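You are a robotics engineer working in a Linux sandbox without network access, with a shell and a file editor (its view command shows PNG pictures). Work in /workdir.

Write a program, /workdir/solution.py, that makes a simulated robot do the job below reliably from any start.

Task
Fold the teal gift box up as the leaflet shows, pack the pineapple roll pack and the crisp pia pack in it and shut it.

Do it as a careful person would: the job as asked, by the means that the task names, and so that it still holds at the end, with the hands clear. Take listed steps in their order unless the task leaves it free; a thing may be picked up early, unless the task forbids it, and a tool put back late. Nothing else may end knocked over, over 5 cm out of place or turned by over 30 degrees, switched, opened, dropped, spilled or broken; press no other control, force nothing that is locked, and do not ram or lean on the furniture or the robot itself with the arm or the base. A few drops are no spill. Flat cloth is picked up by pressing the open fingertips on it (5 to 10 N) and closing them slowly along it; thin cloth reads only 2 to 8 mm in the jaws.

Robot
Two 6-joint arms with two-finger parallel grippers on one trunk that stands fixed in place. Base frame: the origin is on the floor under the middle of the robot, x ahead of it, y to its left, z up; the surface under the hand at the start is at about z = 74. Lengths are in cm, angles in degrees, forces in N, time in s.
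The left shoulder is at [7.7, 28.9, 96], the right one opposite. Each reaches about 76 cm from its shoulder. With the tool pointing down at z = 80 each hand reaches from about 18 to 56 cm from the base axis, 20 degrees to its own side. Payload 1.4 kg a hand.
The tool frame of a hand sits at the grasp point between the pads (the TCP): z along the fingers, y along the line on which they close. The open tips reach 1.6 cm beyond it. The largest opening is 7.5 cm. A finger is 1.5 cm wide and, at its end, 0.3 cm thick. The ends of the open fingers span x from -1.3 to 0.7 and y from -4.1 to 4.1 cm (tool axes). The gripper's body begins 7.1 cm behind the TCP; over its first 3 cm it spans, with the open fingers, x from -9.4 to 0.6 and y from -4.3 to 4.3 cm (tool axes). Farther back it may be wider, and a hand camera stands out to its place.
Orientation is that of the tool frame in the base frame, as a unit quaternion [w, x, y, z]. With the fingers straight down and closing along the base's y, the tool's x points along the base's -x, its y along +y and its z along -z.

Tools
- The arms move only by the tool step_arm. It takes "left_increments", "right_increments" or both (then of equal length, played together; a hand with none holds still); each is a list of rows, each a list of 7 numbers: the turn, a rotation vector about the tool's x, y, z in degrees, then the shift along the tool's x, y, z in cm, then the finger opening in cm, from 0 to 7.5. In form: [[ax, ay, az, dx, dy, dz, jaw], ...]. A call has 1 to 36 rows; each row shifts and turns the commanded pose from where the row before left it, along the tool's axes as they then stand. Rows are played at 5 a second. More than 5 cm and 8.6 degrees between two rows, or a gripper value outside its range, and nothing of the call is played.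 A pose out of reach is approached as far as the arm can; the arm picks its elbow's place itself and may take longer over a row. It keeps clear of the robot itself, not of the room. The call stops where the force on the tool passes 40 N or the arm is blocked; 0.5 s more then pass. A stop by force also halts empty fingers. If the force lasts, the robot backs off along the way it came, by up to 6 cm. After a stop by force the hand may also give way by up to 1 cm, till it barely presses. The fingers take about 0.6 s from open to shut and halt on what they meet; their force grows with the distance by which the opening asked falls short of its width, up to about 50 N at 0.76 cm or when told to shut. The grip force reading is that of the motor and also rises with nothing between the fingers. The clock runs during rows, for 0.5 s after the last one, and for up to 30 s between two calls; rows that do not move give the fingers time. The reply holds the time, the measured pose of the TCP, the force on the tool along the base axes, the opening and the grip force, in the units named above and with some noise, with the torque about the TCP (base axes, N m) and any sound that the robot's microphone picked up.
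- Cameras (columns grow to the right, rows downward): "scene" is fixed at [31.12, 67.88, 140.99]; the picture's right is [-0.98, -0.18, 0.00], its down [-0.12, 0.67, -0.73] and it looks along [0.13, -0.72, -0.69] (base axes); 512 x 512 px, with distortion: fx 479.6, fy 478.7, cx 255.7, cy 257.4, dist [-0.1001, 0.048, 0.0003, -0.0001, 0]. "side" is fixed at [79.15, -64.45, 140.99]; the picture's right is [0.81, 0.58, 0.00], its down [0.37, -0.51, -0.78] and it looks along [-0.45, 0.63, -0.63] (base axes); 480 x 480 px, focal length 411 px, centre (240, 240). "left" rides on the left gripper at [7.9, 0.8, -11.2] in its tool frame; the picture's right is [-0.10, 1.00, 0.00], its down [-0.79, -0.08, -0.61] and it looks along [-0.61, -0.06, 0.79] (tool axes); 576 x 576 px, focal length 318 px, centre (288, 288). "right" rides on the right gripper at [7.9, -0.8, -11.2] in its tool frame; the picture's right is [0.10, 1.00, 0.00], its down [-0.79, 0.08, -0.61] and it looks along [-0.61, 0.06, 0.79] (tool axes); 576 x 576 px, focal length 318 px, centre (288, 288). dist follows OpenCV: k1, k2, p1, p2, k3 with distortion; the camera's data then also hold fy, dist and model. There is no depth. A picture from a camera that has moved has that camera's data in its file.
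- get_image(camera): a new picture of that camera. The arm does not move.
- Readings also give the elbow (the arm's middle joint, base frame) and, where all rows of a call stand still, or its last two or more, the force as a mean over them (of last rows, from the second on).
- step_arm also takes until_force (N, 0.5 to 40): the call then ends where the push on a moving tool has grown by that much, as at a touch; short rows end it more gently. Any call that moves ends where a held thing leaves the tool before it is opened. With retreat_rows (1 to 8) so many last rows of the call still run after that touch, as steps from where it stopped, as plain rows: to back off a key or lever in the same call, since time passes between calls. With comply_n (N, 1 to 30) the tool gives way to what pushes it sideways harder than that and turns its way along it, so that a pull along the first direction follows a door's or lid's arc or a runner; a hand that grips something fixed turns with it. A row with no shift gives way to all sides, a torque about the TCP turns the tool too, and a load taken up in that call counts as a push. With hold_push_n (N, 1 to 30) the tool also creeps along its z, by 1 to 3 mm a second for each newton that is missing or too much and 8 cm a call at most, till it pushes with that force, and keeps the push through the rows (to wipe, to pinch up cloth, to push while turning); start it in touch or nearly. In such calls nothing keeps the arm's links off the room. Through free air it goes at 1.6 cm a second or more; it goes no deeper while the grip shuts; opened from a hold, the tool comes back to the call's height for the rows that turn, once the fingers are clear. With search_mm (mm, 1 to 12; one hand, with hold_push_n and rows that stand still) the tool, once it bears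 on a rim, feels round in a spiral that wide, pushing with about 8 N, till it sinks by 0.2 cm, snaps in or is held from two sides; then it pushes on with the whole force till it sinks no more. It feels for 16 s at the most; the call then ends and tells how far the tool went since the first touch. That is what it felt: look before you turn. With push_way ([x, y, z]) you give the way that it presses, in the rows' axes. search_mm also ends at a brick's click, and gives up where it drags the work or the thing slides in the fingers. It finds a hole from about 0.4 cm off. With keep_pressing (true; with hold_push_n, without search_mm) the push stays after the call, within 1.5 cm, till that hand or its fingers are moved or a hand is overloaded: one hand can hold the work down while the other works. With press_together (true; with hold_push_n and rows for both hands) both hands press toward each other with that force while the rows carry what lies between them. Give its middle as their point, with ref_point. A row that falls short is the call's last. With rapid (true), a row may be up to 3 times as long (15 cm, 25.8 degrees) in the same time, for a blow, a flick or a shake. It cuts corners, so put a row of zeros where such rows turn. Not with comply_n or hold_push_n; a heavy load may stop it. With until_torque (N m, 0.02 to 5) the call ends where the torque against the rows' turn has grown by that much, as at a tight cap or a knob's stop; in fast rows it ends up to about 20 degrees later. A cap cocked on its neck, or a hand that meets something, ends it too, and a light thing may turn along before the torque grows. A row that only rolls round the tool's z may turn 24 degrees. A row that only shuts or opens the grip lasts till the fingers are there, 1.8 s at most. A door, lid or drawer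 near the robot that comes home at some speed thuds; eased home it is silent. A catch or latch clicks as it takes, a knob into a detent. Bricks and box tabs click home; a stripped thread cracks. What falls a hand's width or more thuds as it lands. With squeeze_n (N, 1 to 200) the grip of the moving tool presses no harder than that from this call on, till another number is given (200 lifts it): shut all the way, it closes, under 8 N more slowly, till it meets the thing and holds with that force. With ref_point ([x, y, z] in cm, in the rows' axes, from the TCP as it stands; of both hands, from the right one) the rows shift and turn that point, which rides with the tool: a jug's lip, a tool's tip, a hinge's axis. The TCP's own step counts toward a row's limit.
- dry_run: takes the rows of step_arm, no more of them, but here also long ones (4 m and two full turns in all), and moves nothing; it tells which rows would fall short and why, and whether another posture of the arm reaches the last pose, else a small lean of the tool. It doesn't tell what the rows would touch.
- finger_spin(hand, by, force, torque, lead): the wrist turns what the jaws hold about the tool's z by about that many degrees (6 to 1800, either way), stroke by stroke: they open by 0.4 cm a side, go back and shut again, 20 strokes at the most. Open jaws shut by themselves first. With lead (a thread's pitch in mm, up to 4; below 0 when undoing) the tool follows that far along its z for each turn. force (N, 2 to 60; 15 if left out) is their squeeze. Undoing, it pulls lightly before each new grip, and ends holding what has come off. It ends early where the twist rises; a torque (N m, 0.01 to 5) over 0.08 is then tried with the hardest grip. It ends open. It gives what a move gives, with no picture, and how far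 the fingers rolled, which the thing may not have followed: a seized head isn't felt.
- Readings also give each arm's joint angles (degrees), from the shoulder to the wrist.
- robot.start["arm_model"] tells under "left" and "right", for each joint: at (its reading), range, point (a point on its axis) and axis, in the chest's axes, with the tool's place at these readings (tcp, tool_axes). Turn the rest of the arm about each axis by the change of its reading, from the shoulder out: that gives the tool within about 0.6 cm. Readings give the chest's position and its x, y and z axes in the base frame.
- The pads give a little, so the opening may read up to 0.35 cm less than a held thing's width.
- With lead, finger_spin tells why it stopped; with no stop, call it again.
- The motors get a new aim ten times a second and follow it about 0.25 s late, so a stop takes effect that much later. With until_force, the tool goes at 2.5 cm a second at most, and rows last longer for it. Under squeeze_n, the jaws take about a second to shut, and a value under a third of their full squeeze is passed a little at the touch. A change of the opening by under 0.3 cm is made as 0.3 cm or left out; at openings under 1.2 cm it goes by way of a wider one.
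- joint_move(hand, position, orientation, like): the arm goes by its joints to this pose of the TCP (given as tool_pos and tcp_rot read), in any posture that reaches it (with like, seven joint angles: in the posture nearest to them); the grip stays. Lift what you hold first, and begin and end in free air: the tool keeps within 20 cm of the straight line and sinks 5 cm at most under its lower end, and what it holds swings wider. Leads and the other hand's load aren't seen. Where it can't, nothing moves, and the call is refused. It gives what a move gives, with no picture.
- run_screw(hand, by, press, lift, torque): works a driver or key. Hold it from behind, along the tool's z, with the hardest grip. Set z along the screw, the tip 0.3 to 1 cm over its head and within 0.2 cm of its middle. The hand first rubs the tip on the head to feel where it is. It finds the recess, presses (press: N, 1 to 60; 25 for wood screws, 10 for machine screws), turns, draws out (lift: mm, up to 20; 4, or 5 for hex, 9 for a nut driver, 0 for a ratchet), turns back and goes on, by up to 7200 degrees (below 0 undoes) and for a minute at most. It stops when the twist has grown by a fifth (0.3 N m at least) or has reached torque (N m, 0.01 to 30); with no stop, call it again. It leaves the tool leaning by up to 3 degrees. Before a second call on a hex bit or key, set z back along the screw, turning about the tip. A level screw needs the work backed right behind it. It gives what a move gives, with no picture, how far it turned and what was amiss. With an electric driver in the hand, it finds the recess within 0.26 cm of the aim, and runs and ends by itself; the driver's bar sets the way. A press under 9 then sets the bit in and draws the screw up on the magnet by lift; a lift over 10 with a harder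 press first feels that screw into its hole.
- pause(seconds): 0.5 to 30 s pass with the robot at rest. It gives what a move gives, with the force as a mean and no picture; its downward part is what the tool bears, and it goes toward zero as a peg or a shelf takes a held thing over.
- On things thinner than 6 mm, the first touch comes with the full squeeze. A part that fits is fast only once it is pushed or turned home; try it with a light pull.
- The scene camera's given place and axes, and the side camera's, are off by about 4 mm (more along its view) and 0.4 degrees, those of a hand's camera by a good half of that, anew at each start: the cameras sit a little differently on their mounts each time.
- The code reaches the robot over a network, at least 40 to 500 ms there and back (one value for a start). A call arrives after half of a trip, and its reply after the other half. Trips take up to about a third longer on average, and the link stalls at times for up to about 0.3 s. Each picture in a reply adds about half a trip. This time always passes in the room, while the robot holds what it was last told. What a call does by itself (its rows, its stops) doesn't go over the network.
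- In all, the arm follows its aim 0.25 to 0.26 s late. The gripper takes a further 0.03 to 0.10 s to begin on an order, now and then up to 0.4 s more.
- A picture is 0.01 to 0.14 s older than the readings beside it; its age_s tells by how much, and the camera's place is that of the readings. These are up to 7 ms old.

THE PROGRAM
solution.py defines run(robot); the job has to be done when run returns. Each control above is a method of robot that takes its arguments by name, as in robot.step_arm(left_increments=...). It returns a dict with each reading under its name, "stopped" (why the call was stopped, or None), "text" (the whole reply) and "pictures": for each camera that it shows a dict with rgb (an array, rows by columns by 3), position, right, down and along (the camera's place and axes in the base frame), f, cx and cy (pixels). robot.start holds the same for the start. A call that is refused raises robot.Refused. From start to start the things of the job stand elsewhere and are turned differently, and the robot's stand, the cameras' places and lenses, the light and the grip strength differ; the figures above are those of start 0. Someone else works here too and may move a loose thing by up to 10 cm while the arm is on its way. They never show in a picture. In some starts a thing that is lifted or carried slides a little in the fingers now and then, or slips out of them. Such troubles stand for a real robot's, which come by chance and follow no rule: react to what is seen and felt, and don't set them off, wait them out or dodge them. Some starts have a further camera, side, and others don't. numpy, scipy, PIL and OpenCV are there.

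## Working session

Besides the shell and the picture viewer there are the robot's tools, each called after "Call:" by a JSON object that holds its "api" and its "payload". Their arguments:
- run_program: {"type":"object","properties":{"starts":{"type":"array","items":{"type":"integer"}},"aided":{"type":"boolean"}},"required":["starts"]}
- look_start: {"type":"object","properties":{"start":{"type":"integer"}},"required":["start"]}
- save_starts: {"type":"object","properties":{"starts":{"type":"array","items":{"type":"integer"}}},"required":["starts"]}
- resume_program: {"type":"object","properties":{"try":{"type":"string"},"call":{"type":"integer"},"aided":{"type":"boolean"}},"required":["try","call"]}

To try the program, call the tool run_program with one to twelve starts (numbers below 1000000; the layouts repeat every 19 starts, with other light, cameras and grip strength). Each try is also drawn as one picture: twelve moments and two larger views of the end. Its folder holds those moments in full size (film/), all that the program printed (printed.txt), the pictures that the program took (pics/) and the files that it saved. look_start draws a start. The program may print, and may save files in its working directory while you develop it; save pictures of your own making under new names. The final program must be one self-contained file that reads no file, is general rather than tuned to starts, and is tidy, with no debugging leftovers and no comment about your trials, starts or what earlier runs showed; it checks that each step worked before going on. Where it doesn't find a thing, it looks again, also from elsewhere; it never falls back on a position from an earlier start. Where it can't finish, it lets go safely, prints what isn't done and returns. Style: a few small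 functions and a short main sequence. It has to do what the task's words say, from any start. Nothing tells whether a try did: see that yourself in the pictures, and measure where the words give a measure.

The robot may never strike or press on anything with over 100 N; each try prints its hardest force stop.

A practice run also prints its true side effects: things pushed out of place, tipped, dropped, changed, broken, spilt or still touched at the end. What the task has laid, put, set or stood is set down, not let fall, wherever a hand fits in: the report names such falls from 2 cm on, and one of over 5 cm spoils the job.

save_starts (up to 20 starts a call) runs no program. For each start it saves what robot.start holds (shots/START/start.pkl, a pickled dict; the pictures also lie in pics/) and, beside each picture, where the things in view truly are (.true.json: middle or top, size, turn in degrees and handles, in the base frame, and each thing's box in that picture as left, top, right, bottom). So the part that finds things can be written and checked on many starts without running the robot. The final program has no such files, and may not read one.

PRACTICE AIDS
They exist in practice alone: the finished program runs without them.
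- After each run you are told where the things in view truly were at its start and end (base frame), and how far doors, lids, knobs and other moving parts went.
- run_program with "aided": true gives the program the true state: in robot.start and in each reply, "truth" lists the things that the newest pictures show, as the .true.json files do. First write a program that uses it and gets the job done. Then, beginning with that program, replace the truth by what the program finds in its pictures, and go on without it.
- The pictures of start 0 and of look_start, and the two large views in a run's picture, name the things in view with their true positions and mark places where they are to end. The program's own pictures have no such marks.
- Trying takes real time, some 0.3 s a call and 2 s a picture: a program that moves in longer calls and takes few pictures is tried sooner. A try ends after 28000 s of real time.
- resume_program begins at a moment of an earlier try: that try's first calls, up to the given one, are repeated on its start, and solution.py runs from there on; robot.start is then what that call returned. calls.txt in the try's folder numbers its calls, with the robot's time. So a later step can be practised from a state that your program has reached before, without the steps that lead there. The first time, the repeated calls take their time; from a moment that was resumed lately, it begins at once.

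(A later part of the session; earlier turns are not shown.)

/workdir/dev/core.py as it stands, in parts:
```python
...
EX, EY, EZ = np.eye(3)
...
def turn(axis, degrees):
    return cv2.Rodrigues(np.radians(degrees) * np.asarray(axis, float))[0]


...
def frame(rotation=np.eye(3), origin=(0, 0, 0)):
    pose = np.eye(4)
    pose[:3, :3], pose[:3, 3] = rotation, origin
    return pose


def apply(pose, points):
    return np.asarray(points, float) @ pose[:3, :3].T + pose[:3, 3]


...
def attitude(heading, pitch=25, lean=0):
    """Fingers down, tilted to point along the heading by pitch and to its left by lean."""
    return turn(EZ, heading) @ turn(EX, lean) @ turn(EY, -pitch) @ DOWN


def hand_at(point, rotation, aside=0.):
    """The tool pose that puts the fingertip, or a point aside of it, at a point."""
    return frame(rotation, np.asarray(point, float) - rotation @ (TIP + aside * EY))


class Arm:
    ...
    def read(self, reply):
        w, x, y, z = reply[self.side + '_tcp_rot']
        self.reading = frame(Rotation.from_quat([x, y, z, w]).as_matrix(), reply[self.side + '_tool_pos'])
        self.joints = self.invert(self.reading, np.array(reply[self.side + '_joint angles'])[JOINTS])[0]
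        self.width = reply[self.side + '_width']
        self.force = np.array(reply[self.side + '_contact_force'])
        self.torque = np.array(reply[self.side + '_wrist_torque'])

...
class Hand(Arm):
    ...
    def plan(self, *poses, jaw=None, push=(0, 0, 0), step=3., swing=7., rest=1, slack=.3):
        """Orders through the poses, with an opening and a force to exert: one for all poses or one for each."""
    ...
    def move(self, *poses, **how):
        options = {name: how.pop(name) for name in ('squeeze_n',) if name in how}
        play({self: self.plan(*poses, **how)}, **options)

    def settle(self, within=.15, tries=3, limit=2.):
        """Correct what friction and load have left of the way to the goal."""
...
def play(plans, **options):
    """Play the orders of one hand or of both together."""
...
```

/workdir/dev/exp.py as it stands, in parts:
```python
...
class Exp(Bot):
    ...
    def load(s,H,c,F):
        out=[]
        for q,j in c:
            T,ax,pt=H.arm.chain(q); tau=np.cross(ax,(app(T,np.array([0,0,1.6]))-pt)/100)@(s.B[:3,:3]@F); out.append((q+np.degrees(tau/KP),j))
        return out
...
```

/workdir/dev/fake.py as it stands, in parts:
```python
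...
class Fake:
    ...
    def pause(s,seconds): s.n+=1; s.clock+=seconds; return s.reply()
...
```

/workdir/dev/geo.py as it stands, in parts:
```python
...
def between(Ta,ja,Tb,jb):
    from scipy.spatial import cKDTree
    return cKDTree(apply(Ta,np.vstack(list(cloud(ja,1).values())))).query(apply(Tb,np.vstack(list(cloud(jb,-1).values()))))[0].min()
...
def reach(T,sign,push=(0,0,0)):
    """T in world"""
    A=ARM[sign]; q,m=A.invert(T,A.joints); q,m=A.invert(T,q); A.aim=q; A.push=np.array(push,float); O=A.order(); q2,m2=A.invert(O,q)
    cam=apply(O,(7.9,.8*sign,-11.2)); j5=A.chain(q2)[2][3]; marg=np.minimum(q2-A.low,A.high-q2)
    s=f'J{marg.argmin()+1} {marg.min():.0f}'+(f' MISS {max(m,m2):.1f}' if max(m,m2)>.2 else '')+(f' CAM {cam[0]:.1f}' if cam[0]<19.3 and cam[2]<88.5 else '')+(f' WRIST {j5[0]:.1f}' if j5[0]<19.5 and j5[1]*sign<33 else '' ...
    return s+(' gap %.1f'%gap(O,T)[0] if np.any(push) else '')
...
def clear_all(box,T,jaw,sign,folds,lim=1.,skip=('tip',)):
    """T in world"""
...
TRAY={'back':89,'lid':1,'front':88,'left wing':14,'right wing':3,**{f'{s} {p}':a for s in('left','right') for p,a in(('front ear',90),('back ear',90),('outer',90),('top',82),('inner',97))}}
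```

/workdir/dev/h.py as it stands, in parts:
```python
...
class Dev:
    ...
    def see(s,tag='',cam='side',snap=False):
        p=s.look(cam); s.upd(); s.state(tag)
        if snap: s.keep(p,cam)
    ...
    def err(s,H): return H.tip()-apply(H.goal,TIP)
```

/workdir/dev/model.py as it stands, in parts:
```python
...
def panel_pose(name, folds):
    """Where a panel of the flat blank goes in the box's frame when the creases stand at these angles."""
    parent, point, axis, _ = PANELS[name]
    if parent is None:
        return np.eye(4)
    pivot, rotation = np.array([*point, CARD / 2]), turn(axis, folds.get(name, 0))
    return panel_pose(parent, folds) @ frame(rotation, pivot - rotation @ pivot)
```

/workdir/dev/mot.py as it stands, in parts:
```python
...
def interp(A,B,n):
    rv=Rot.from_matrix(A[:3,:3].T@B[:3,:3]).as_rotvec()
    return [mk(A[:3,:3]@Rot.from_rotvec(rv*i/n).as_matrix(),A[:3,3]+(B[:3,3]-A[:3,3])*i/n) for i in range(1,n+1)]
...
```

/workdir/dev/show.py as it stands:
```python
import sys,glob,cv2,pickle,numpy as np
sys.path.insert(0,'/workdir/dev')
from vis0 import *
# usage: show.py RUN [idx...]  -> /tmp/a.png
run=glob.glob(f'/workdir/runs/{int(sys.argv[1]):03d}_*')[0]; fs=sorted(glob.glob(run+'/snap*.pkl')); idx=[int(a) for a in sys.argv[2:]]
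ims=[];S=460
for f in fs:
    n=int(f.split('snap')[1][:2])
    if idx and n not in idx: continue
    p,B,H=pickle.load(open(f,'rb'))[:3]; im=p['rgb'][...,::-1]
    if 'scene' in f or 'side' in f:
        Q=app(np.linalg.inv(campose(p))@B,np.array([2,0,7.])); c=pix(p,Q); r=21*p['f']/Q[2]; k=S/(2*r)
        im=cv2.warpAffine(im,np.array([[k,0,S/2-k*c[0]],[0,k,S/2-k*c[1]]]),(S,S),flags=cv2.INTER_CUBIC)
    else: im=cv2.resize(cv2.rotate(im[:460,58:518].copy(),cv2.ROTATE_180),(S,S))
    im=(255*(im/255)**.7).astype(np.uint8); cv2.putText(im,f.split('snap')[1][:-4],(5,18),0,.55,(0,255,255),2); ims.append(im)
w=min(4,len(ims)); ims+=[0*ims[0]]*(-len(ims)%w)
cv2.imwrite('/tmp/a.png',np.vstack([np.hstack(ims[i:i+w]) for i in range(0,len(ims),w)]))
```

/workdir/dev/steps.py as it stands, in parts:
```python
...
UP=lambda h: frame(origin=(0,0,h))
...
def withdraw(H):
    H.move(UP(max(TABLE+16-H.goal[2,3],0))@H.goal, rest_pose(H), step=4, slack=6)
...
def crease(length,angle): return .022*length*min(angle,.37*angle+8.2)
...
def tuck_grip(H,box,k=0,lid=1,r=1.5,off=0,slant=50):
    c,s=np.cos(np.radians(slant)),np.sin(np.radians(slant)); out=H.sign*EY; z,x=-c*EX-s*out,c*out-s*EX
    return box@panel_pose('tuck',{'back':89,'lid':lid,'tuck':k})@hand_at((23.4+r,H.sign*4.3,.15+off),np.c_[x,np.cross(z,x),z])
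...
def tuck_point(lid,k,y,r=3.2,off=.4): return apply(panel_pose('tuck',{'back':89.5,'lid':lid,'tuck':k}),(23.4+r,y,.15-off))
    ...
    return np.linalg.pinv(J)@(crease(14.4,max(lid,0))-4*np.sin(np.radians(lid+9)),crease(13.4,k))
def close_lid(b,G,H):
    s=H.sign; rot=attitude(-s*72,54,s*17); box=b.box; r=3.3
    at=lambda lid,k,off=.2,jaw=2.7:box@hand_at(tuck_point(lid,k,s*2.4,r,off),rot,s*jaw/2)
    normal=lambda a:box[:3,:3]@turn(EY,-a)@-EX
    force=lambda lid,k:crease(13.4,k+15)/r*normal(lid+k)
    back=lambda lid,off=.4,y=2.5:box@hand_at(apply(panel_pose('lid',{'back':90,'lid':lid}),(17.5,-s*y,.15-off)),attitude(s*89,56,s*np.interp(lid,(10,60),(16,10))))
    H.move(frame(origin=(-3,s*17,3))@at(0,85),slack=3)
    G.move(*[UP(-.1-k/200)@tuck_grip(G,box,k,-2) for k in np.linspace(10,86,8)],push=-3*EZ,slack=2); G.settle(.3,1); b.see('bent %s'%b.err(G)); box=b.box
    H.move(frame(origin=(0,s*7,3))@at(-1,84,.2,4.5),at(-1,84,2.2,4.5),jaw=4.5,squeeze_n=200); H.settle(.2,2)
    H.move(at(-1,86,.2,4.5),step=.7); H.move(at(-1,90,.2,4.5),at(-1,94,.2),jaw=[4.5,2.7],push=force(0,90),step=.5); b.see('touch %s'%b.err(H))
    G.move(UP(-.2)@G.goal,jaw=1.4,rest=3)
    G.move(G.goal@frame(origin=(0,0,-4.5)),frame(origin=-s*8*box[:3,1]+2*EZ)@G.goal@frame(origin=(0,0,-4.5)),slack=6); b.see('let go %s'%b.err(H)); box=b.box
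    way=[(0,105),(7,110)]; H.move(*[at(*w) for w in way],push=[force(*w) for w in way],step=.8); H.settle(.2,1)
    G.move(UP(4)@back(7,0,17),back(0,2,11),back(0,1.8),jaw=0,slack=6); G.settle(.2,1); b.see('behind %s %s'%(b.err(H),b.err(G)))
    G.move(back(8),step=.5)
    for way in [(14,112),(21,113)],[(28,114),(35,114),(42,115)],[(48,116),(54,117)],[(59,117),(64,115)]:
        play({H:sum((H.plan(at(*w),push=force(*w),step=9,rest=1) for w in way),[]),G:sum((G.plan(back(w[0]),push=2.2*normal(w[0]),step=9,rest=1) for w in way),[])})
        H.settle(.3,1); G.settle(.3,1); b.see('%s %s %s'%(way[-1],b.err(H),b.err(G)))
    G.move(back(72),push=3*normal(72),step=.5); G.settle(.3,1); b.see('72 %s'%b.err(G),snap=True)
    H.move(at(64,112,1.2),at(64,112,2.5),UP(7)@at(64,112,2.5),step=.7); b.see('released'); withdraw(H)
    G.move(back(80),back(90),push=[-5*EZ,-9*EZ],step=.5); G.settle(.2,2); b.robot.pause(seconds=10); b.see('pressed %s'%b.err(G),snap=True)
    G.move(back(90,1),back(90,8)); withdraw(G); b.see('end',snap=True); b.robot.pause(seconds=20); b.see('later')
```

Call:
{"api": "resume_program", "payload": {"try": "081_start0", "call": 299, "aided": true}}

```text
start 0: the program ran to its end; ended at 654 s after 66 calls; force stops 0; side effects: none; picture: runs/082_start0/film.png
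truly, at the start (base frame, cm): teal gift box middle [40.6, -2.6, 74.1], turned -77.0 degrees; pineapple roll pack middle [43.1, 26.3, 74.9], turned -55.0 degrees; teal gift box inside top [41.0, -2.5, 74.3], turned -77.0 degrees; crisp pia pack middle [38.5, -33.0, 74.9], turned 35.0 degrees; teal gift box right front ear middle [34.4, -14.9, 74.1], turned to -0.0 degrees (shut 90.0, open 0.0); teal gift box left front ear middle [29.7, 5.8, 74.1], turned to -0.0 degrees (shut 90.0, open 0.0); teal gift box left wall top middle [37.3, 11.8, 74.1], turned to 0.0 degrees (shut 90.0, open 0.0); teal gift box right outer wall middle [43.1, -13.7, 74.1], turned to -0.0 degrees (shut 90.0, open 0.0); teal gift box left outer wall middle [38.1, 8.5, 74.1], turned to -0.0 degrees (shut 90.0, open 0.0); teal gift box left inner wall middle [36.6, 15.0, 74.1], turned to 0.0 degrees (shut 90.0, open 0.0); teal gift box right wall top middle [43.9, -17.0, 74.1], turned to 0.0 degrees (shut 90.0, open 0.0); teal gift box right inner wall middle [44.6, -20.3, 74.1], turned to 0.0 degrees (shut 90.0, open 0.0); teal gift box front wall middle [31.9, -4.6, 74.1], turned to 0.0 degrees (shut 90.0, open 0.0); teal gift box right back ear middle [51.6, -11.0, 74.1], turned to 0.0 degrees (shut 90.0, open 0.0); teal gift box left back ear middle [46.9, 9.7, 74.1], turned to 0.0 degrees (shut 90.0, open 0.0); teal gift box back wall middle [49.4, -0.6, 74.1], turned to -0.0 degrees (shut 90.0, open 0.0)
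truly, at the end (base frame, cm): teal gift box middle [36.8, 3.3, 74.1], turned -110.0 degrees; pineapple roll pack middle [37.1, 3.4, 75.2], turned -20.0 degrees; crisp pia pack middle [37.1, 3.3, 77.0], turned -18.0 degrees; teal gift box left lid wing middle [41.8, 8.9, 85.7], turned to 92.9 degrees (shut 90.0, open 0.0); teal gift box left wall top middle [39.6, 10.8, 80.3], turned to 82.1 degrees (shut 90.0, open 0.0); teal gift box left front ear middle [36.5, 11.9, 77.1], turned to 89.5 degrees (shut 90.0, open 0.0); teal gift box right lid wing middle [36.7, -5.0, 85.8], turned to 74.6 degrees (shut 90.0, open 0.0); teal gift box left outer wall middle [39.7, 11.1, 77.2], turned to 89.6 degrees (shut 90.0, open 0.0); teal gift box left inner wall middle [39.4, 10.4, 77.3], turned to 97.2 degrees (shut 90.0, open 0.0); teal gift box tuck flap middle [38.3, 2.7, 92.1], turned to 71.7 degrees (shut 90.0, open 0.0); teal gift box right wall top middle [34.0, -4.2, 80.3], turned to 82.0 degrees (shut 90.0, open 0.0); teal gift box front wall middle [31.2, 5.3, 77.2], turned to 89.5 degrees (shut 90.0, open 0.0); teal gift box right outer wall middle [33.8, -4.6, 77.2], turned to 89.6 degrees (shut 90.0, open 0.0); teal gift box right inner wall middle [34.1, -3.9, 77.3], turned to 97.2 degrees (shut 90.0, open 0.0); teal gift box lid middle [41.5, 1.5, 85.9], turned to 6.3 degrees (shut 90.0, open 0.0); teal gift box back wall middle [42.2, 1.2, 77.2], turned to 91.2 degrees (shut 90.0, open 0.0)
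truly, parts that move: teal gift box right front ear turns from 90 (shut) to 0 (open) degrees: -0 at the start, -0 to 89.5 on the way, 89.5 at the end; teal gift box left front ear turns from 90 (shut) to 0 (open) degrees: -0 at the start, -0 to 89.5 on the way, 89.5 at the end; teal gift box left wall top turns from 90 (shut) to 0 (open) degrees: 0 at the start, 0 to 82.1 on the way, 82.1 at the end; teal gift box right outer wall turns from 90 (shut) to 0 (open) degrees: -0 at the start, -0 to 89.6 on the way, 89.6 at the end; teal gift box left outer wall turns from 90 (shut) to 0 (open) degrees: -0 at the start, -0 to 89.6 on the way, 89.6 at the end; teal gift box left inner wall turns from 90 (shut) to 0 (open) degrees: 0 at the start, 0 to 97.2 on the way, 97.2 at the end; teal gift box right wall top turns from 90 (shut) to 0 (open) degrees: 0 at the start, 0 to 82 on the way, 82 at the end; teal gift box right inner wall turns from 90 (shut) to 0 (open) degrees: 0 at the start, 0 to 97.3 on the way, 97.2 at the end
resume 523.9 523.9
#300  ([41.6, 2.1, 74.2], 5.0, 0) F=89 B=90 RFe=90 RBe=90 LT=82 RO=90 RT=82 RI=97 LW=12 RW=94
#305 wing 90 [ 0.07 -0.02  0.13] ([41.6, 2.1, 74.2], 5.0, 0) F=89 B=90 RBe=90 LO=90 LT=82 LI=97 RT=82 RI=97 LW=104 RW=94
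#310 over [ 0.08 -0.01  0.04] ([41.7, 2.2, 74.3], 5.0, 1) F=90 B=90 RBe=90 LO=90 LT=82 LI=97 RT=82 RI=97 LW=161 RW=94 tk=4
#312 out ([41.7, 2.2, 74.2], 5.0, 1) B=90 RBe=90 LO=90 LT=82 LI=97 RO=90 RT=82 RI=97 LW=93 RW=94 tk=4
#314  ([41.7, 2.2, 74.2], 5.0, 1) F=90 B=90 RFe=90 RBe=90 LT=82 RO=90 RT=82 RI=97 lid=-2 LW=93 RW=94 tk=4
#318 bent [ 0.15 -0.01  0.25] ([41.6, 2.2, 74.9], 5.0, 7) F=90 B=90 RFe=90 RBe=90 LT=82 RO=90 RT=82 RI=97 lid=2 LW=93 RW=94 tk=89
#324 touch [ 0.09 -0.1   0.05] ([41.6, 2.2, 74.9], 5.0, 7) B=90 RFe=90 RBe=90 LT=82 LI=97 RO=90 RT=82 RI=97 lid=2 LW=93 RW=94 tk=90
#327 let go [-0.56  0.04 -0.84] ([41.9, 2.0, 74.1], 3.0, 0) F=90 B=90 LO=90 LT=82 LI=97 RO=90 RT=82 RI=97 lid=5 LW=93 RW=74 tk=96
#332 behind [-0.05  0.13 -0.26] [ 0.23 -0.26 -0.25] ([41.9, 2.0, 74.2], 3.0, 0) B=90 RBe=90 LO=90 LT=82 LI=97 RO=90 RT=82 RI=97 LW=93 RW=74 tk=109
#337 (21, 113) [0.46 0.05 0.35] [-0.3  -0.06 -0.33] ([41.4, 2.3, 74.1], -3.0, 0) F=90 B=91 RFe=90 RBe=90 LT=82 RO=90 RT=82 RI=97 lid=12 LW=93 RW=74 tk=116
#341 (42, 115) [ 0.21  0.16 -0.3 ] [ 0.09 -0.19 -0.14] ([39.9, 2.2, 74.1], -9.0, 0) F=90 B=91 RBe=90 LT=82 LI=97 RO=90 RT=82 RI=97 lid=11 LW=93 RW=75 tk=110
#345 (54, 117) [0.98 0.12 0.57] [-0.31 -0.4  -0.79] ([38.5, 2.6, 74.1], -16.0, 0) F=90 B=91 RBe=90 LO=90 LT=82 LI=97 RT=82 RI=97 lid=6 LW=93 RW=75 tk=73
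#349 (64, 115) [0.75 0.02 0.5 ] [-0.39 -0.28 -0.7 ] ([37.9, 2.9, 74.1], -18.0, 0) F=90 B=91 RBe=90 LO=90 LT=82 LI=97 RT=82 RI=97 lid=6 LW=93 RW=75 tk=72
#352 72 [-0.26 -0.32 -0.62] ([37.7, 2.9, 74.1], -19.0, 0) F=90 B=91 RBe=90 LO=90 LT=82 LI=97 RT=82 RI=97 lid=6 LW=93 RW=75 tk=72
#354 released ([37.6, 3.0, 74.1], -19.0, 0) B=91 RFe=90 RBe=90 LT=82 LI=97 RO=90 RT=82 RI=97 lid=6 LW=93 RW=75 tk=72
#360 pressed [-0.18 -0.09 -0.4 ] ([36.8, 3.3, 74.1], -20.0, 0) B=91 RFe=90 RBe=90 LT=82 LI=97 RO=90 RT=82 RI=97 lid=6 LW=93 RW=75 tk=72
#363 end ([36.8, 3.3, 74.1], -20.0, 0) F=90 RBe=90 LO=90 LT=82 LI=97 RO=90 RT=82 RI=97 lid=6 LW=93 RW=75 tk=72
#365 later ([36.8, 3.3, 74.1], -20.0, 0) F=90 RBe=90 LO=90 LT=82 LI=97 RO=90 RT=82 RI=97 lid=6 LW=93 RW=75 tk=72
```

```bash
cd /workdir
python3 - <<'E'
s=open('/workdir/dev/steps.py').read()
s=s.replace("G.move(*[UP(-.1-k/200)@tuck_grip(G,box,k,-2) for k in np.linspace(10,86,8)],push=-3*EZ,slack=2)","G.move(*[frame(origin=(-1.2*k/85,0,-.1))@tuck_grip(G,box,k,-2) for k in np.linspace(10,84,8)],push=-3*EZ,slack=2)")
s=s.replace("G.move(UP(-.2)@G.goal,jaw=1.4,rest=3)","G.move(G.goal,jaw=1.2,rest=3)")
s=s.replace("G.move(G.goal@frame(origin=(0,0,-4.5)),frame(origin=-s*8*box[:3,1]+2*EZ)@G.goal@frame(origin=(0,0,-4.5)),slack=6)","G.move(UP(.4)@G.goal@frame(origin=(0,0,-5)),frame(origin=-s*8*box[:3,1]+3*EZ)@G.goal@frame(origin=(0,0,-5)),slack=7)")
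s=s.replace("for way in [(14,112),(21,113)],[(28,114),(35,114),(42,115)]","for way in [(14,112)],[(21,113)],[(28,114)],[(35,114),(42,115)]")
open('/workdir/dev/steps.py','w').write(s)
E
cat > solution.py <<'E'
import sys; sys.path.insert(0,'/workdir/dev')
from h import *; from steps import *
def run(robot):
    b=Dev(robot,parent='082'); L,R=b.hands
    b.see()
    close_lid(b,R,L)
E
dev/py dev/fake.py 082 313 | tail -12
```

```text
ok 353  call 319 {'hands': 2.8}
  call 320 {'hands': 2.4}
  call 326 {'right MISS ': 0.4}
```

Call:
{"api": "resume_program", "payload": {"try": "082_start0", "call": 313, "aided": true}}

```text
start 0: the program ran to its end; ended at 655 s after 56 calls; force stops 0; side effects: none; picture: runs/083_start0/film.png
truly, at the start (base frame, cm): teal gift box middle [40.6, -2.6, 74.1], turned -77.0 degrees; pineapple roll pack middle [43.1, 26.3, 74.9], turned -55.0 degrees; teal gift box inside top [41.0, -2.5, 74.3], turned -77.0 degrees; crisp pia pack middle [38.5, -33.0, 74.9], turned 35.0 degrees; teal gift box right front ear middle [34.4, -14.9, 74.1], turned to -0.0 degrees (shut 90.0, open 0.0); teal gift box left front ear middle [29.7, 5.8, 74.1], turned to -0.0 degrees (shut 90.0, open 0.0); teal gift box left wall top middle [37.3, 11.8, 74.1], turned to 0.0 degrees (shut 90.0, open 0.0); teal gift box right outer wall middle [43.1, -13.7, 74.1], turned to -0.0 degrees (shut 90.0, open 0.0); teal gift box left outer wall middle [38.1, 8.5, 74.1], turned to -0.0 degrees (shut 90.0, open 0.0); teal gift box left inner wall middle [36.6, 15.0, 74.1], turned to 0.0 degrees (shut 90.0, open 0.0); teal gift box right wall top middle [43.9, -17.0, 74.1], turned to 0.0 degrees (shut 90.0, open 0.0); teal gift box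 right inner wall middle [44.6, -20.3, 74.1], turned to 0.0 degrees (shut 90.0, open 0.0); teal gift box front wall middle [31.9, -4.6, 74.1], turned to 0.0 degrees (shut 90.0, open 0.0); teal gift box right back ear middle [51.6, -11.0, 74.1], turned to 0.0 degrees (shut 90.0, open 0.0); teal gift box left back ear middle [46.9, 9.7, 74.1], turned to 0.0 degrees (shut 90.0, open 0.0); teal gift box back wall middle [49.4, -0.6, 74.1], turned to -0.0 degrees (shut 90.0, open 0.0)
truly, at the end (base frame, cm): teal gift box middle [36.1, 3.1, 74.1], turned -108.0 degrees; pineapple roll pack middle [36.4, 3.2, 75.2], turned -17.0 degrees; teal gift box inside top [36.5, 3.0, 74.3], turned -108.0 degrees; crisp pia pack middle [36.4, 3.1, 77.0], turned -16.0 degrees; teal gift box left lid wing middle [40.5, 9.1, 85.5], turned to 92.9 degrees (shut 90.0, open 0.0); teal gift box left wall top middle [38.6, 10.7, 80.3], turned to 82.1 degrees (shut 90.0, open 0.0); teal gift box left front ear middle [35.5, 11.8, 77.1], turned to 89.5 degrees (shut 90.0, open 0.0); teal gift box left outer wall middle [38.7, 11.0, 77.2], turned to 89.6 degrees (shut 90.0, open 0.0); teal gift box right lid wing middle [36.1, -4.3, 85.5], turned to 93.3 degrees (shut 90.0, open 0.0); teal gift box left inner wall middle [38.5, 10.4, 77.3], turned to 97.2 degrees (shut 90.0, open 0.0); teal gift box tuck flap middle [36.7, 2.9, 91.6], turned to 75.6 degrees (shut 90.0, open 0.0); teal gift box right wall top middle [33.5, -4.5, 80.3], turned to 82.0 degrees (shut 90.0, open 0.0); teal gift box front wall middle [30.5, 5.0, 77.2], turned to 89.5 degrees (shut 90.0, open 0.0); teal gift box right outer wall middle [33.4, -4.8, 77.2], turned to 89.6 degrees (shut 90.0, open 0.0); teal gift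 box right inner wall middle [33.7, -4.1, 77.3], turned to 97.2 degrees (shut 90.0, open 0.0); teal gift box lid middle [40.4, 1.7, 85.9], turned to 10.9 degrees (shut 90.0, open 0.0)
truly, parts that move: teal gift box right front ear turns from 90 (shut) to 0 (open) degrees: -0 at the start, -0 to -0 on the way, -0 at the end; teal gift box left front ear turns from 90 (shut) to 0 (open) degrees: -0 at the start, -0 to 89.5 on the way, 89.5 at the end; teal gift box left wall top turns from 90 (shut) to 0 (open) degrees: 0 at the start, 0 to 82.1 on the way, 82.1 at the end; teal gift box right outer wall turns from 90 (shut) to 0 (open) degrees: -0 at the start, -0 to 89.6 on the way, 89.6 at the end; teal gift box left outer wall turns from 90 (shut) to 0 (open) degrees: -0 at the start, -0 to 89.6 on the way, 89.6 at the end; teal gift box left inner wall turns from 90 (shut) to 0 (open) degrees: 0 at the start, 0 to 97.2 on the way, 97.2 at the end; teal gift box right wall top turns from 90 (shut) to 0 (open) degrees: 0 at the start, 0 to 82 on the way, 82 at the end; teal gift box right inner wall turns from 90 (shut) to 0 (open) degrees: 0 at the start, 0 to 97.3 on the way, 97.2 at the end
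resume 560.4 560.4
#314  ([41.7, 2.2, 74.2], 5.0, 1) F=90 B=90 RBe=90 LT=82 LI=97 RO=90 RT=82 RI=97 lid=-2 LW=93 RW=94 tk=4
#317 bent [-0.23 -0.17 -0.05] ([41.6, 2.2, 74.3], 5.0, 2) F=90 B=90 RBe=90 LT=82 LI=97 RO=90 RT=82 RI=97 lid=2 LW=93 RW=94 tk=80
#322 touch [ 0.09 -0.06  0.12] ([41.6, 2.3, 74.3], 5.0, 1) B=90 RBe=90 LO=90 LT=82 LI=97 RO=90 RT=82 RI=97 lid=2 LW=93 RW=94 tk=81
#325 let go [-0.27 -0.1  -0.29] ([41.6, 2.3, 74.1], 5.0, 0) F=90 B=90 LO=90 LT=82 LI=97 RO=90 RT=82 RI=97 lid=2 LW=93 RW=94 tk=89
#330 behind [-0.14  0.07 -0.21] [ 0.34 -0.2  -0.1 ] ([41.6, 2.3, 74.2], 5.0, 0) B=90 RBe=90 LO=90 LT=82 LI=97 RO=90 RT=82 RI=97 lid=2 LW=93 RW=94 tk=108
#335 (14, 112) [ 0.27 -0.01  0.18] [-0.27 -0.04 -0.31] ([41.4, 2.4, 74.1], 2.0, 0) F=90 B=91 RBe=90 LO=90 LT=82 RO=90 RT=82 RI=97 lid=9 LW=93 RW=94 tk=110
#338 (21, 113) [ 0.72 -0.    0.51] [-0.16 -0.02 -0.17] ([41.3, 2.4, 74.1], 1.0, 0) F=90 B=91 RBe=90 LO=90 LT=82 RO=90 RT=82 RI=97 lid=12 LW=93 RW=94 tk=113
#341 (28, 114) [ 0.58 -0.05  0.44] [-0.04  0.01 -0.16] ([41.2, 2.4, 74.1], 0.0, 0) F=90 B=91 RBe=90 LO=90 LT=82 RO=90 RT=82 RI=97 lid=18 LW=93 RW=94 tk=119
#345 (42, 115) [0.45 0.11 0.26] [ 0.12 -0.12 -0.04] ([40.9, 2.3, 74.1], -2.0, 0) F=90 B=91 RBe=90 LO=90 LT=82 RO=90 RT=82 RI=97 lid=26 LW=93 RW=93 tk=125
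#349 (54, 117) [0.48 0.22 0.08] [-0.   -0.14 -0.24] ([38.7, 2.3, 74.1], -9.0, 0) F=90 B=91 RBe=90 LO=90 LT=82 RO=90 RT=82 RI=97 lid=12 LW=93 RW=93 tk=112
#353 (64, 115) [ 0.95 -0.13  0.68] [-0.18 -0.29 -0.6 ] ([37.6, 2.6, 74.2], -15.0, 0) F=90 B=91 RBe=90 LO=90 LT=82 RO=90 RT=82 RI=97 lid=7 LW=93 RW=93 tk=87
#356 72 [-0.14 -0.33 -0.58] ([37.3, 2.7, 74.1], -16.0, 0) F=90 B=91 RBe=90 LO=90 LT=82 RO=90 RT=82 RI=97 lid=6 LW=93 RW=93 tk=85
#358 released ([37.2, 2.8, 74.1], -16.0, 0) F=90 B=91 RBe=90 LO=90 LT=82 RO=90 RT=82 RI=97 lid=10 LW=93 RW=93 tk=76
#364 pressed [-0.15 -0.17 -0.21] ([36.1, 3.1, 74.1], -18.0, 0) F=90 B=91 RBe=90 LO=90 LT=82 RO=90 RT=82 RI=97 lid=11 LW=93 RW=93 tk=76
#367 end ([36.1, 3.1, 74.1], -18.0, 0) F=90 B=91 RBe=90 LO=90 LT=82 RO=90 RT=82 RI=97 lid=11 LW=93 RW=93 tk=76
#369 later ([36.1, 3.1, 74.1], -18.0, 0) F=90 B=91 RBe=90 LO=90 LT=82 RO=90 RT=82 RI=97 lid=11 LW=93 RW=93 tk=76
```

```bash
cd /workdir
python3 - <<'E'
s=open('/workdir/dev/steps.py').read()
a=s.index('def close_lid'); m=s.index("    way=[(0,105),(7,110)]")
head=s[a:m]
s=s[:a]+head.replace('def close_lid','def bend_tuck').replace("    back=lambda","    _=lambda")+'''def close_lid(b,G,H):
    s=H.sign; rot=attitude(-s*72,54,s*17); box=b.box; r=3.3
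    at=lambda lid,k,off=.2,jaw=2.7:box@hand_at(tuck_point(lid,k,s*2.4,r,off),rot,s*jaw/2)
    normal=lambda a:box[:3,:3]@turn(EY,-a)@-EX
    force=lambda lid,k:crease(13.4,k+15)/r*normal(lid+k)
    back=lambda lid,off=.4,y=1:box@hand_at(apply(panel_pose('lid',{'back':90.5,'lid':lid}),(21.2,-s*y,.15-off)),attitude(s*89,58,s*np.interp(lid,(10,60),(14,10))))
    press=lambda lid:(crease(60,lid)+3)/9.2*normal(lid)
    way=[(0,100),(4,106)]; H.move(*[at(*w) for w in way],push=[force(*w) for w in way],step=.8); H.settle(.2,1)
    G.move(UP(3)@back(7,0,17),back(0,1.8,11),back(0,1.6),jaw=0,slack=6); G.settle(.2,1); b.see('behind %s %s'%(b.err(H),b.err(G)))
    G.move(back(5),step=.5,push=press(5))
    for way in [(9,107),(14,108)],[(20,109),(26,110)],[(32,111),(38,112)],[(43,113),(48,114)],[(52,114),(56,114)],[(60,114),(64,113)]:
        play({H:sum((H.plan(at(*w),push=force(*w),step=9,rest=1) for w in way),[]),G:sum((G.plan(back(w[0]),push=press(w[0]),step=9,rest=1) for w in way),[])})
        G.settle(.3,1); H.settle(.3,1); b.see('%s %s %s %s'%(way[-1],b.err(H),b.err(G),G.force))
    G.move(back(72),push=press(72),step=.5); G.settle(.3,1); b.see('72 %s'%b.err(G),snap=True)
    H.move(at(64,112,1.2),at(64,112,2.5),UP(7)@at(64,112,2.5),step=.7); b.see('released'); withdraw(H)
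    G.move(back(80),back(90),push=[-7*EZ,-9*EZ],step=.5); G.settle(.2,2); b.robot.pause(seconds=10); b.see('pressed %s'%b.err(G),snap=True)
    G.move(back(90,1),back(90,8)); withdraw(G); b.see('end',snap=True); b.robot.pause(seconds=20); b.see('later')
'''
open('/workdir/dev/steps.py','w').write(s)
E
cat > solution.py <<'E'
import sys; sys.path.insert(0,'/workdir/dev')
from h import *; from steps import *
def run(robot):
    b=Dev(robot,parent='083'); L,R=b.hands
    b.see()
    close_lid(b,R,L)
E
dev/py dev/fake.py 083 324 | tail -12
```

```text
ok 354  call 327 {'right MISS ': 0.4}
  call 329 {'hands': 1.9}
  call 330 {'hands': 1.3}
  call 332 {'hands': 1.3}
  call 334 {'hands': 1.3}
  call 336 {'hands': 1.4}
  call 338 {'hands': 1.5}
  call 340 {'hands': 1.6}
  call 342 {'hands': 1.6}
  call 344 {'hands': 1.6}
```

```bash
cd /workdir; sed -i 's/back=lambda lid,off=.4,y=1:/back=lambda lid,off=.4,y=2:/' dev/steps.py; dev/py dev/fake.py 083 324 2>&1| tail -12
```

```text
  call 327 {'right MISS ': 0.4}
  call 329 {'hands': 2.7}
  call 330 {'hands': 2.3}
  call 332 {'hands': 2.2}
  call 334 {'hands': 2.3}
  call 336 {'hands': 2.4}
  call 338 {'hands': 2.5}
  call 340 {'hands': 2.6}
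  call 342 {'hands': 2.6}
  call 344 {'hands': 2.6}
ok 354
```

Call:
{"api": "resume_program", "payload": {"try": "083_start0", "call": 324, "aided": true}}

```text
start 0: the program ran to its end; ended at 657 s after 45 calls; force stops 0; side effects: none; picture: runs/084_start0/film.png
truly, at the start (base frame, cm): teal gift box middle [40.6, -2.6, 74.1], turned -77.0 degrees; pineapple roll pack middle [43.1, 26.3, 74.9], turned -55.0 degrees; teal gift box inside top [41.0, -2.5, 74.3], turned -77.0 degrees; crisp pia pack middle [38.5, -33.0, 74.9], turned 35.0 degrees; teal gift box right front ear middle [34.4, -14.9, 74.1], turned to -0.0 degrees (shut 90.0, open 0.0); teal gift box left front ear middle [29.7, 5.8, 74.1], turned to -0.0 degrees (shut 90.0, open 0.0); teal gift box left wall top middle [37.3, 11.8, 74.1], turned to 0.0 degrees (shut 90.0, open 0.0); teal gift box right outer wall middle [43.1, -13.7, 74.1], turned to -0.0 degrees (shut 90.0, open 0.0); teal gift box left outer wall middle [38.1, 8.5, 74.1], turned to -0.0 degrees (shut 90.0, open 0.0); teal gift box left inner wall middle [36.6, 15.0, 74.1], turned to 0.0 degrees (shut 90.0, open 0.0); teal gift box right wall top middle [43.9, -17.0, 74.1], turned to 0.0 degrees (shut 90.0, open 0.0); teal gift box right inner wall middle [44.6, -20.3, 74.1], turned to 0.0 degrees (shut 90.0, open 0.0); teal gift box front wall middle [31.9, -4.6, 74.1], turned to 0.0 degrees (shut 90.0, open 0.0); teal gift box right back ear middle [51.6, -11.0, 74.1], turned to 0.0 degrees (shut 90.0, open 0.0); teal gift box left back ear middle [46.9, 9.7, 74.1], turned to 0.0 degrees (shut 90.0, open 0.0); teal gift box back wall middle [49.4, -0.6, 74.1], turned to -0.0 degrees (shut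 90.0, open 0.0)
truly, at the end (base frame, cm): crisp pia pack middle [43.6, 1.8, 77.0], turned -14.0 degrees; teal gift box tuck flap middle [38.0, 3.4, 86.0], turned to 51.1 degrees (shut 90.0, open 0.0); teal gift box left lid wing middle [45.5, 8.7, 81.7], turned to 93.1 degrees (shut 90.0, open 0.0); teal gift box left wall top middle [46.1, 9.5, 80.3], turned to 82.0 degrees (shut 90.0, open 0.0); teal gift box right wall top middle [41.9, -6.0, 80.3], turned to 82.0 degrees (shut 90.0, open 0.0); teal gift box right lid wing middle [41.9, -5.0, 81.7], turned to 93.4 degrees (shut 90.0, open 0.0); teal gift box left outer wall middle [46.2, 9.8, 77.2], turned to 89.6 degrees (shut 90.0, open 0.0); teal gift box left inner wall middle [46.0, 9.2, 77.3], turned to 97.2 degrees (shut 90.0, open 0.0); teal gift box right front ear middle [38.8, -5.1, 77.0], turned to 89.5 degrees (shut 90.0, open 0.0); teal gift box right outer wall middle [41.8, -6.3, 77.2], turned to 89.6 degrees (shut 90.0, open 0.0); teal gift box right inner wall middle [42.0, -5.6, 77.3], turned to 97.3 degrees (shut 90.0, open 0.0); teal gift box right back ear middle [45.0, -6.8, 77.0], turned to 89.5 degrees (shut 90.0, open 0.0); teal gift box front wall middle [38.4, 3.3, 77.2], turned to 91.0 degrees (shut 90.0, open 0.0); teal gift box lid middle [45.0, 1.5, 83.5], turned to 54.2 degrees (shut 90.0, open 0.0); teal gift box back wall middle [49.6, 0.3, 77.2], turned to 91.2 degrees (shut 90.0, open 0.0)
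truly, parts that move: teal gift box right front ear turns from 90 (shut) to 0 (open) degrees: -0 at the start, -0 to 89.5 on the way, 89.5 at the end; teal gift box left front ear turns from 90 (shut) to 0 (open) degrees: -0 at the start, -0 to -0 on the way, -0 at the end; teal gift box left wall top turns from 90 (shut) to 0 (open) degrees: 0 at the start, 0 to 82 on the way, 82 at the end; teal gift box right outer wall turns from 90 (shut) to 0 (open) degrees: -0 at the start, -0 to 89.6 on the way, 89.6 at the end; teal gift box left outer wall turns from 90 (shut) to 0 (open) degrees: -0 at the start, -0 to 89.6 on the way, 89.6 at the end; teal gift box left inner wall turns from 90 (shut) to 0 (open) degrees: 0 at the start, 0 to 97.2 on the way, 97.2 at the end; teal gift box right wall top turns from 90 (shut) to 0 (open) degrees: 0 at the start, 0 to 82 on the way, 82 at the end; teal gift box right inner wall turns from 90 (shut) to 0 (open) degrees: 0 at the start, 0 to 97.3 on the way, 97.3 at the end
resume 577.4 577.4
#325  None F=90 B=90 RBe=90 LO=90 LT=82 LI=97 RO=90 RT=82 RI=97 lid=2 LW=93 RW=94 tk=89
#330 behind [-0.27 -0.1  -0.24] [-0.07 -0.17 -0.66] None F=90 B=90 RFe=90 RBe=90 LO=90 LT=82 LI=97 RO=90 RT=82 RI=97 lid=3 LW=93 RW=94 tk=103
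#335 (14, 108) [ 0.36 -0.23  0.32] [-0.02 -0.03 -0.42] [ 0.9 -1.  -2. ] None F=90 B=91 RFe=90 RBe=90 LO=90 LT=82 RO=90 RT=82 RI=97 lid=12 LW=93 RW=94 tk=100
#337 (26, 110) [-0.06  0.08 -0.06] [-0.15 -0.02 -0.21] [7.3 0.2 1.1] None F=90 B=91 RFe=90 RBe=90 LO=90 LT=82 RO=90 RT=82 RI=97 lid=24 LW=93 RW=94 tk=110
#341 (38, 112) [ 0.38  0.45 -0.14] [-0.24 -0.25 -0.37] [ 0.7 -0.7 -0.4] None F=90 B=91 RFe=90 RBe=90 LO=90 LT=82 RO=90 RT=82 RI=97 lid=41 LW=93 RW=94 tk=102
#345 (48, 114) [1.15 0.27 0.69] [-0.78 -0.1  -0.69] [ 0.2 -0.3 -2. ] None F=90 B=91 RFe=90 RBe=90 LO=90 LT=82 RO=90 RT=82 RI=97 lid=56 LW=93 RW=93 tk=65
#349 (56, 114) [1.04 0.05 0.8 ] [-0.42 -0.34 -0.68] [ 0.4  0.5 -0.6] None F=90 B=91 RFe=90 RBe=90 LO=90 LT=82 RO=90 RT=82 RI=97 lid=63 LW=93 RW=93 tk=65
#353 (64, 113) [ 0.99 -0.03  0.78] [-0.48 -0.49 -0.79] [-0.6 -0.1 -1.3] None F=90 B=91 RFe=90 RBe=90 LO=90 LT=82 RO=90 RT=82 RI=97 lid=70 LW=93 RW=93 tk=64
#356 72 [-0.11 -0.47 -0.71] None F=90 B=91 RFe=90 RBe=90 LO=90 LT=82 RO=90 RT=82 RI=97 lid=76 LW=93 RW=93 tk=64
#358 released None F=90 B=91 RFe=90 RBe=90 LO=90 LT=82 RO=90 RT=82 RI=97 lid=76 LW=93 RW=93 tk=64
#364 pressed [-0.27 -0.07 -0.06] None F=91 B=91 RFe=90 RBe=90 LO=90 LT=82 RO=90 RT=82 RI=97 lid=87 LW=93 RW=93 tk=44
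#367 end None F=91 B=91 RFe=90 RBe=90 LO=90 LT=82 RO=90 RT=82 RI=97 lid=54 LW=93 RW=93 tk=51
#369 later None F=91 B=91 RFe=90 RBe=90 LO=90 LT=82 RO=90 RT=82 RI=97 lid=54 LW=93 RW=93 tk=51
```

```bash
cd /workdir
python3 - <<'E'
import pickle,glob
f=sorted(glob.glob('/workdir/runs/084_start0/snap*'))[0]
p,box,h,t=pickle.load(open(f,'rb'))
for x in t: print({k:v for k,v in x.items() if k not in('box',)})
E
cat > /tmp/c.py <<'E'
from geo import *
from steps import *
box=frame(turn(EZ,3),(42,2,74)); s=1
for yH,yG,hd,lH,lG in (1,0,72,17,12),(.5,0,80,22,14),(.5,.5,80,24,14),(0,0,85,26,16):
  out=[]
  for lid,k in (6,108),(20,112),(40,114),(60,114),(72,114):
    folds={**TRAY,'lid':min(lid,62),'tuck':k,'left wing':95,'right wing':95}
    TH=box@hand_at(tuck_point(min(lid,62),k,s*yH,3.3,.2),attitude(-s*hd,56,s*lH),s*2.7/2)
    TG=box@hand_at(apply(panel_pose('lid',{'back':90,'lid':lid}),(19,-s*yG,-.25)),attitude(s*89,58,s*lG))
    out.append('%d: %.1f [%s] [%s]'%(lid,between(TH,2.7,TG,0),clear_all(box,TH,2.7,s,folds,.1),reach(TG,-s)))
  print(yH,yG,hd,lH,lG,*out)
E
dev/py /tmp/c.py; python3 dev/show.py 084 1 2 3
```

```text
{'name': 'crisp pia pack', 'centre': [43.6, 1.8, 77.0], 'size': [10.0, 5.2, 1.8], 'yaw': -14.0, 'tilt': 0, 'foot_top_z': [76.1, 77.9]}
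{'name': 'teal gift box tuck flap', 'centre': [37.2, 3.6, 80.7], 'handles': [[36.0, 3.9, 79.2]], 'moves': 'turns', 'axis': [-0.26, -0.97, 0.0], 'pivot': [38.8, 3.2, 82.8], 'now': 64.5, 'shut_open': [90.0, 0.0]}
{'name': 'teal gift box lid', 'centre': [44.2, 1.7, 81.5], 'moves': 'turns', 'axis': [-0.26, -0.97, 0.0], 'pivot': [49.6, 0.3, 80.2], 'now': 75.9, 'shut_open': [90.0, 0.0]}
{'name': 'teal gift box right lid wing', 'centre': [41.8, -4.9, 79.3], 'handles': [[40.2, -4.4, 77.5]], 'moves': 'turns', 'axis': [0.94, -0.25, -0.22], 'pivot': [42.5, -5.3, 81.5], 'now': 93.4, 'shut_open': [90.0, 0.0]}
{'name': 'teal gift box right wall top', 'centre': [41.9, -6.0, 80.3], 'moves': 'turns', 'axis': [-0.97, 0.26, 0.0], 'pivot': [41.8, -6.3, 80.3], 'now': 82.0, 'shut_open': [90.0, 0.0]}
{'name': 'teal gift box front wall', 'centre': [38.3, 3.3, 77.2], 'moves': 'turns', 'axis': [0.26, 0.97, 0.0], 'pivot': [38.3, 3.3, 74.1], 'now': 89.5, 'shut_open': [90.0, 0.0]}
{'name': 'teal gift box right front ear', 'centre': [38.7, -5.1, 77.1], 'handles': [[40.7, -5.7, 76.7]], 'moves': 'turns', 'axis': [-0.01, 0.0, 1.0], 'pivot': [36.2, -4.4, 77.3], 'now': 89.5, 'shut_open': [90.0, 0.0]}
{'name': 'teal gift box right inner wall', 'centre': [42.0, -5.6, 77.3], 'handles': [[42.0, -5.6, 75.1]], 'moves': 'turns', 'axis': [-0.97, 0.26, 0.0], 'pivot': [42.0, -5.7, 80.3], 'now': 97.3, 'shut_open': [90.0, 0.0]}
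{'name': 'teal gift box right outer wall', 'centre': [41.8, -6.3, 77.2], 'moves': 'turns', 'axis': [-0.97, 0.26, 0.0], 'pivot': [41.9, -6.3, 74.1], 'now': 89.6, 'shut_open': [90.0, 0.0]}
{'name': 'teal gift box right back ear', 'centre': [45.0, -6.8, 77.0], 'handles': [[43.0, -6.3, 76.6]], 'moves': 'turns', 'axis': [0.02, -0.01, -1.0], 'pivot': [47.6, -7.5, 77.3], 'now': 89.5, 'shut_open': [90.0, 0.0]}
{'name': 'teal gift box left lid wing', 'centre': [45.4, 8.7, 79.3], 'handles': [[43.8, 9.0, 77.5]], 'moves': 'turns', 'axis': [-0.94, 0.25, 0.22], 'pivot': [46.2, 8.6, 81.5], 'now': 93.1, 'shut_open': [90.0, 0.0]}
{'name': 'teal gift box left wall top', 'centre': [46.1, 9.5, 80.3], 'moves': 'turns', 'axis': [0.97, -0.26, 0.0], 'pivot': [46.2, 9.9, 80.3], 'now': 82.0, 'shut_open': [90.0, 0.0]}
{'name': 'teal gift box back wall', 'centre': [49.6, 0.3, 77.2], 'moves': 'turns', 'axis': [-0.26, -0.97, 0.0], 'pivot': [49.7, 0.2, 74.1], 'now': 91.3, 'shut_open': [90.0, 0.0]}
{'name': 'teal gift box left outer wall', 'centre': [46.2, 9.8, 77.2], 'moves': 'turns', 'axis': [0.97, -0.26, 0.0], 'pivot': [46.2, 9.8, 74.1], 'now': 89.6, 'shut_open': [90.0, 0.0]}
{'name': 'gift box leaflet', 'centre': [80.5, -3.1, 87.3], 'size': [42.0, 19.3, 26.5], 'yaw': -90.0, 'tilt': 0, 'foot_top_z': [74.0, 100.5]}
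1 0 72 17 12 6: 3.5 [J3 44] [J5 29] 20: 3.9 [J3 38] [J5 29] 40: 4.0 [J3 31] [J5 30] 60: 3.9 [J3 26] [J5 30] 72: 3.2 [J3 25] [J5 30]
0.5 0 80 22 14 6: 3.5 [J3 43] [J5 28] 20: 3.9 [J3 37] [J5 29] 40: 4.0 [J3 30] [J5 29] 60: 4.0 [J3 25] [J5 29] 72: 3.2 [J3 25] [J5 29]
0.5 0.5 80 24 14 6: 3.6 [J3 42] [J5 28] 20: 3.9 [J3 36] [J5 28] 40: 4.0 [J3 29] [J5 29] 60: 4.0 [J3 24] [J5 29] 72: 3.3 [J3 24] [J5 29]
0 0 85 26 16 6: 3.5 [J3 43] [J5 28] 20: 3.8 [J3 37] [J5 28] 40: 4.0 [J3 30] [J5 28] 60: 4.0 [J3 25] [J5 28] 72: 3.3 [J3 25] [J5 29]
```

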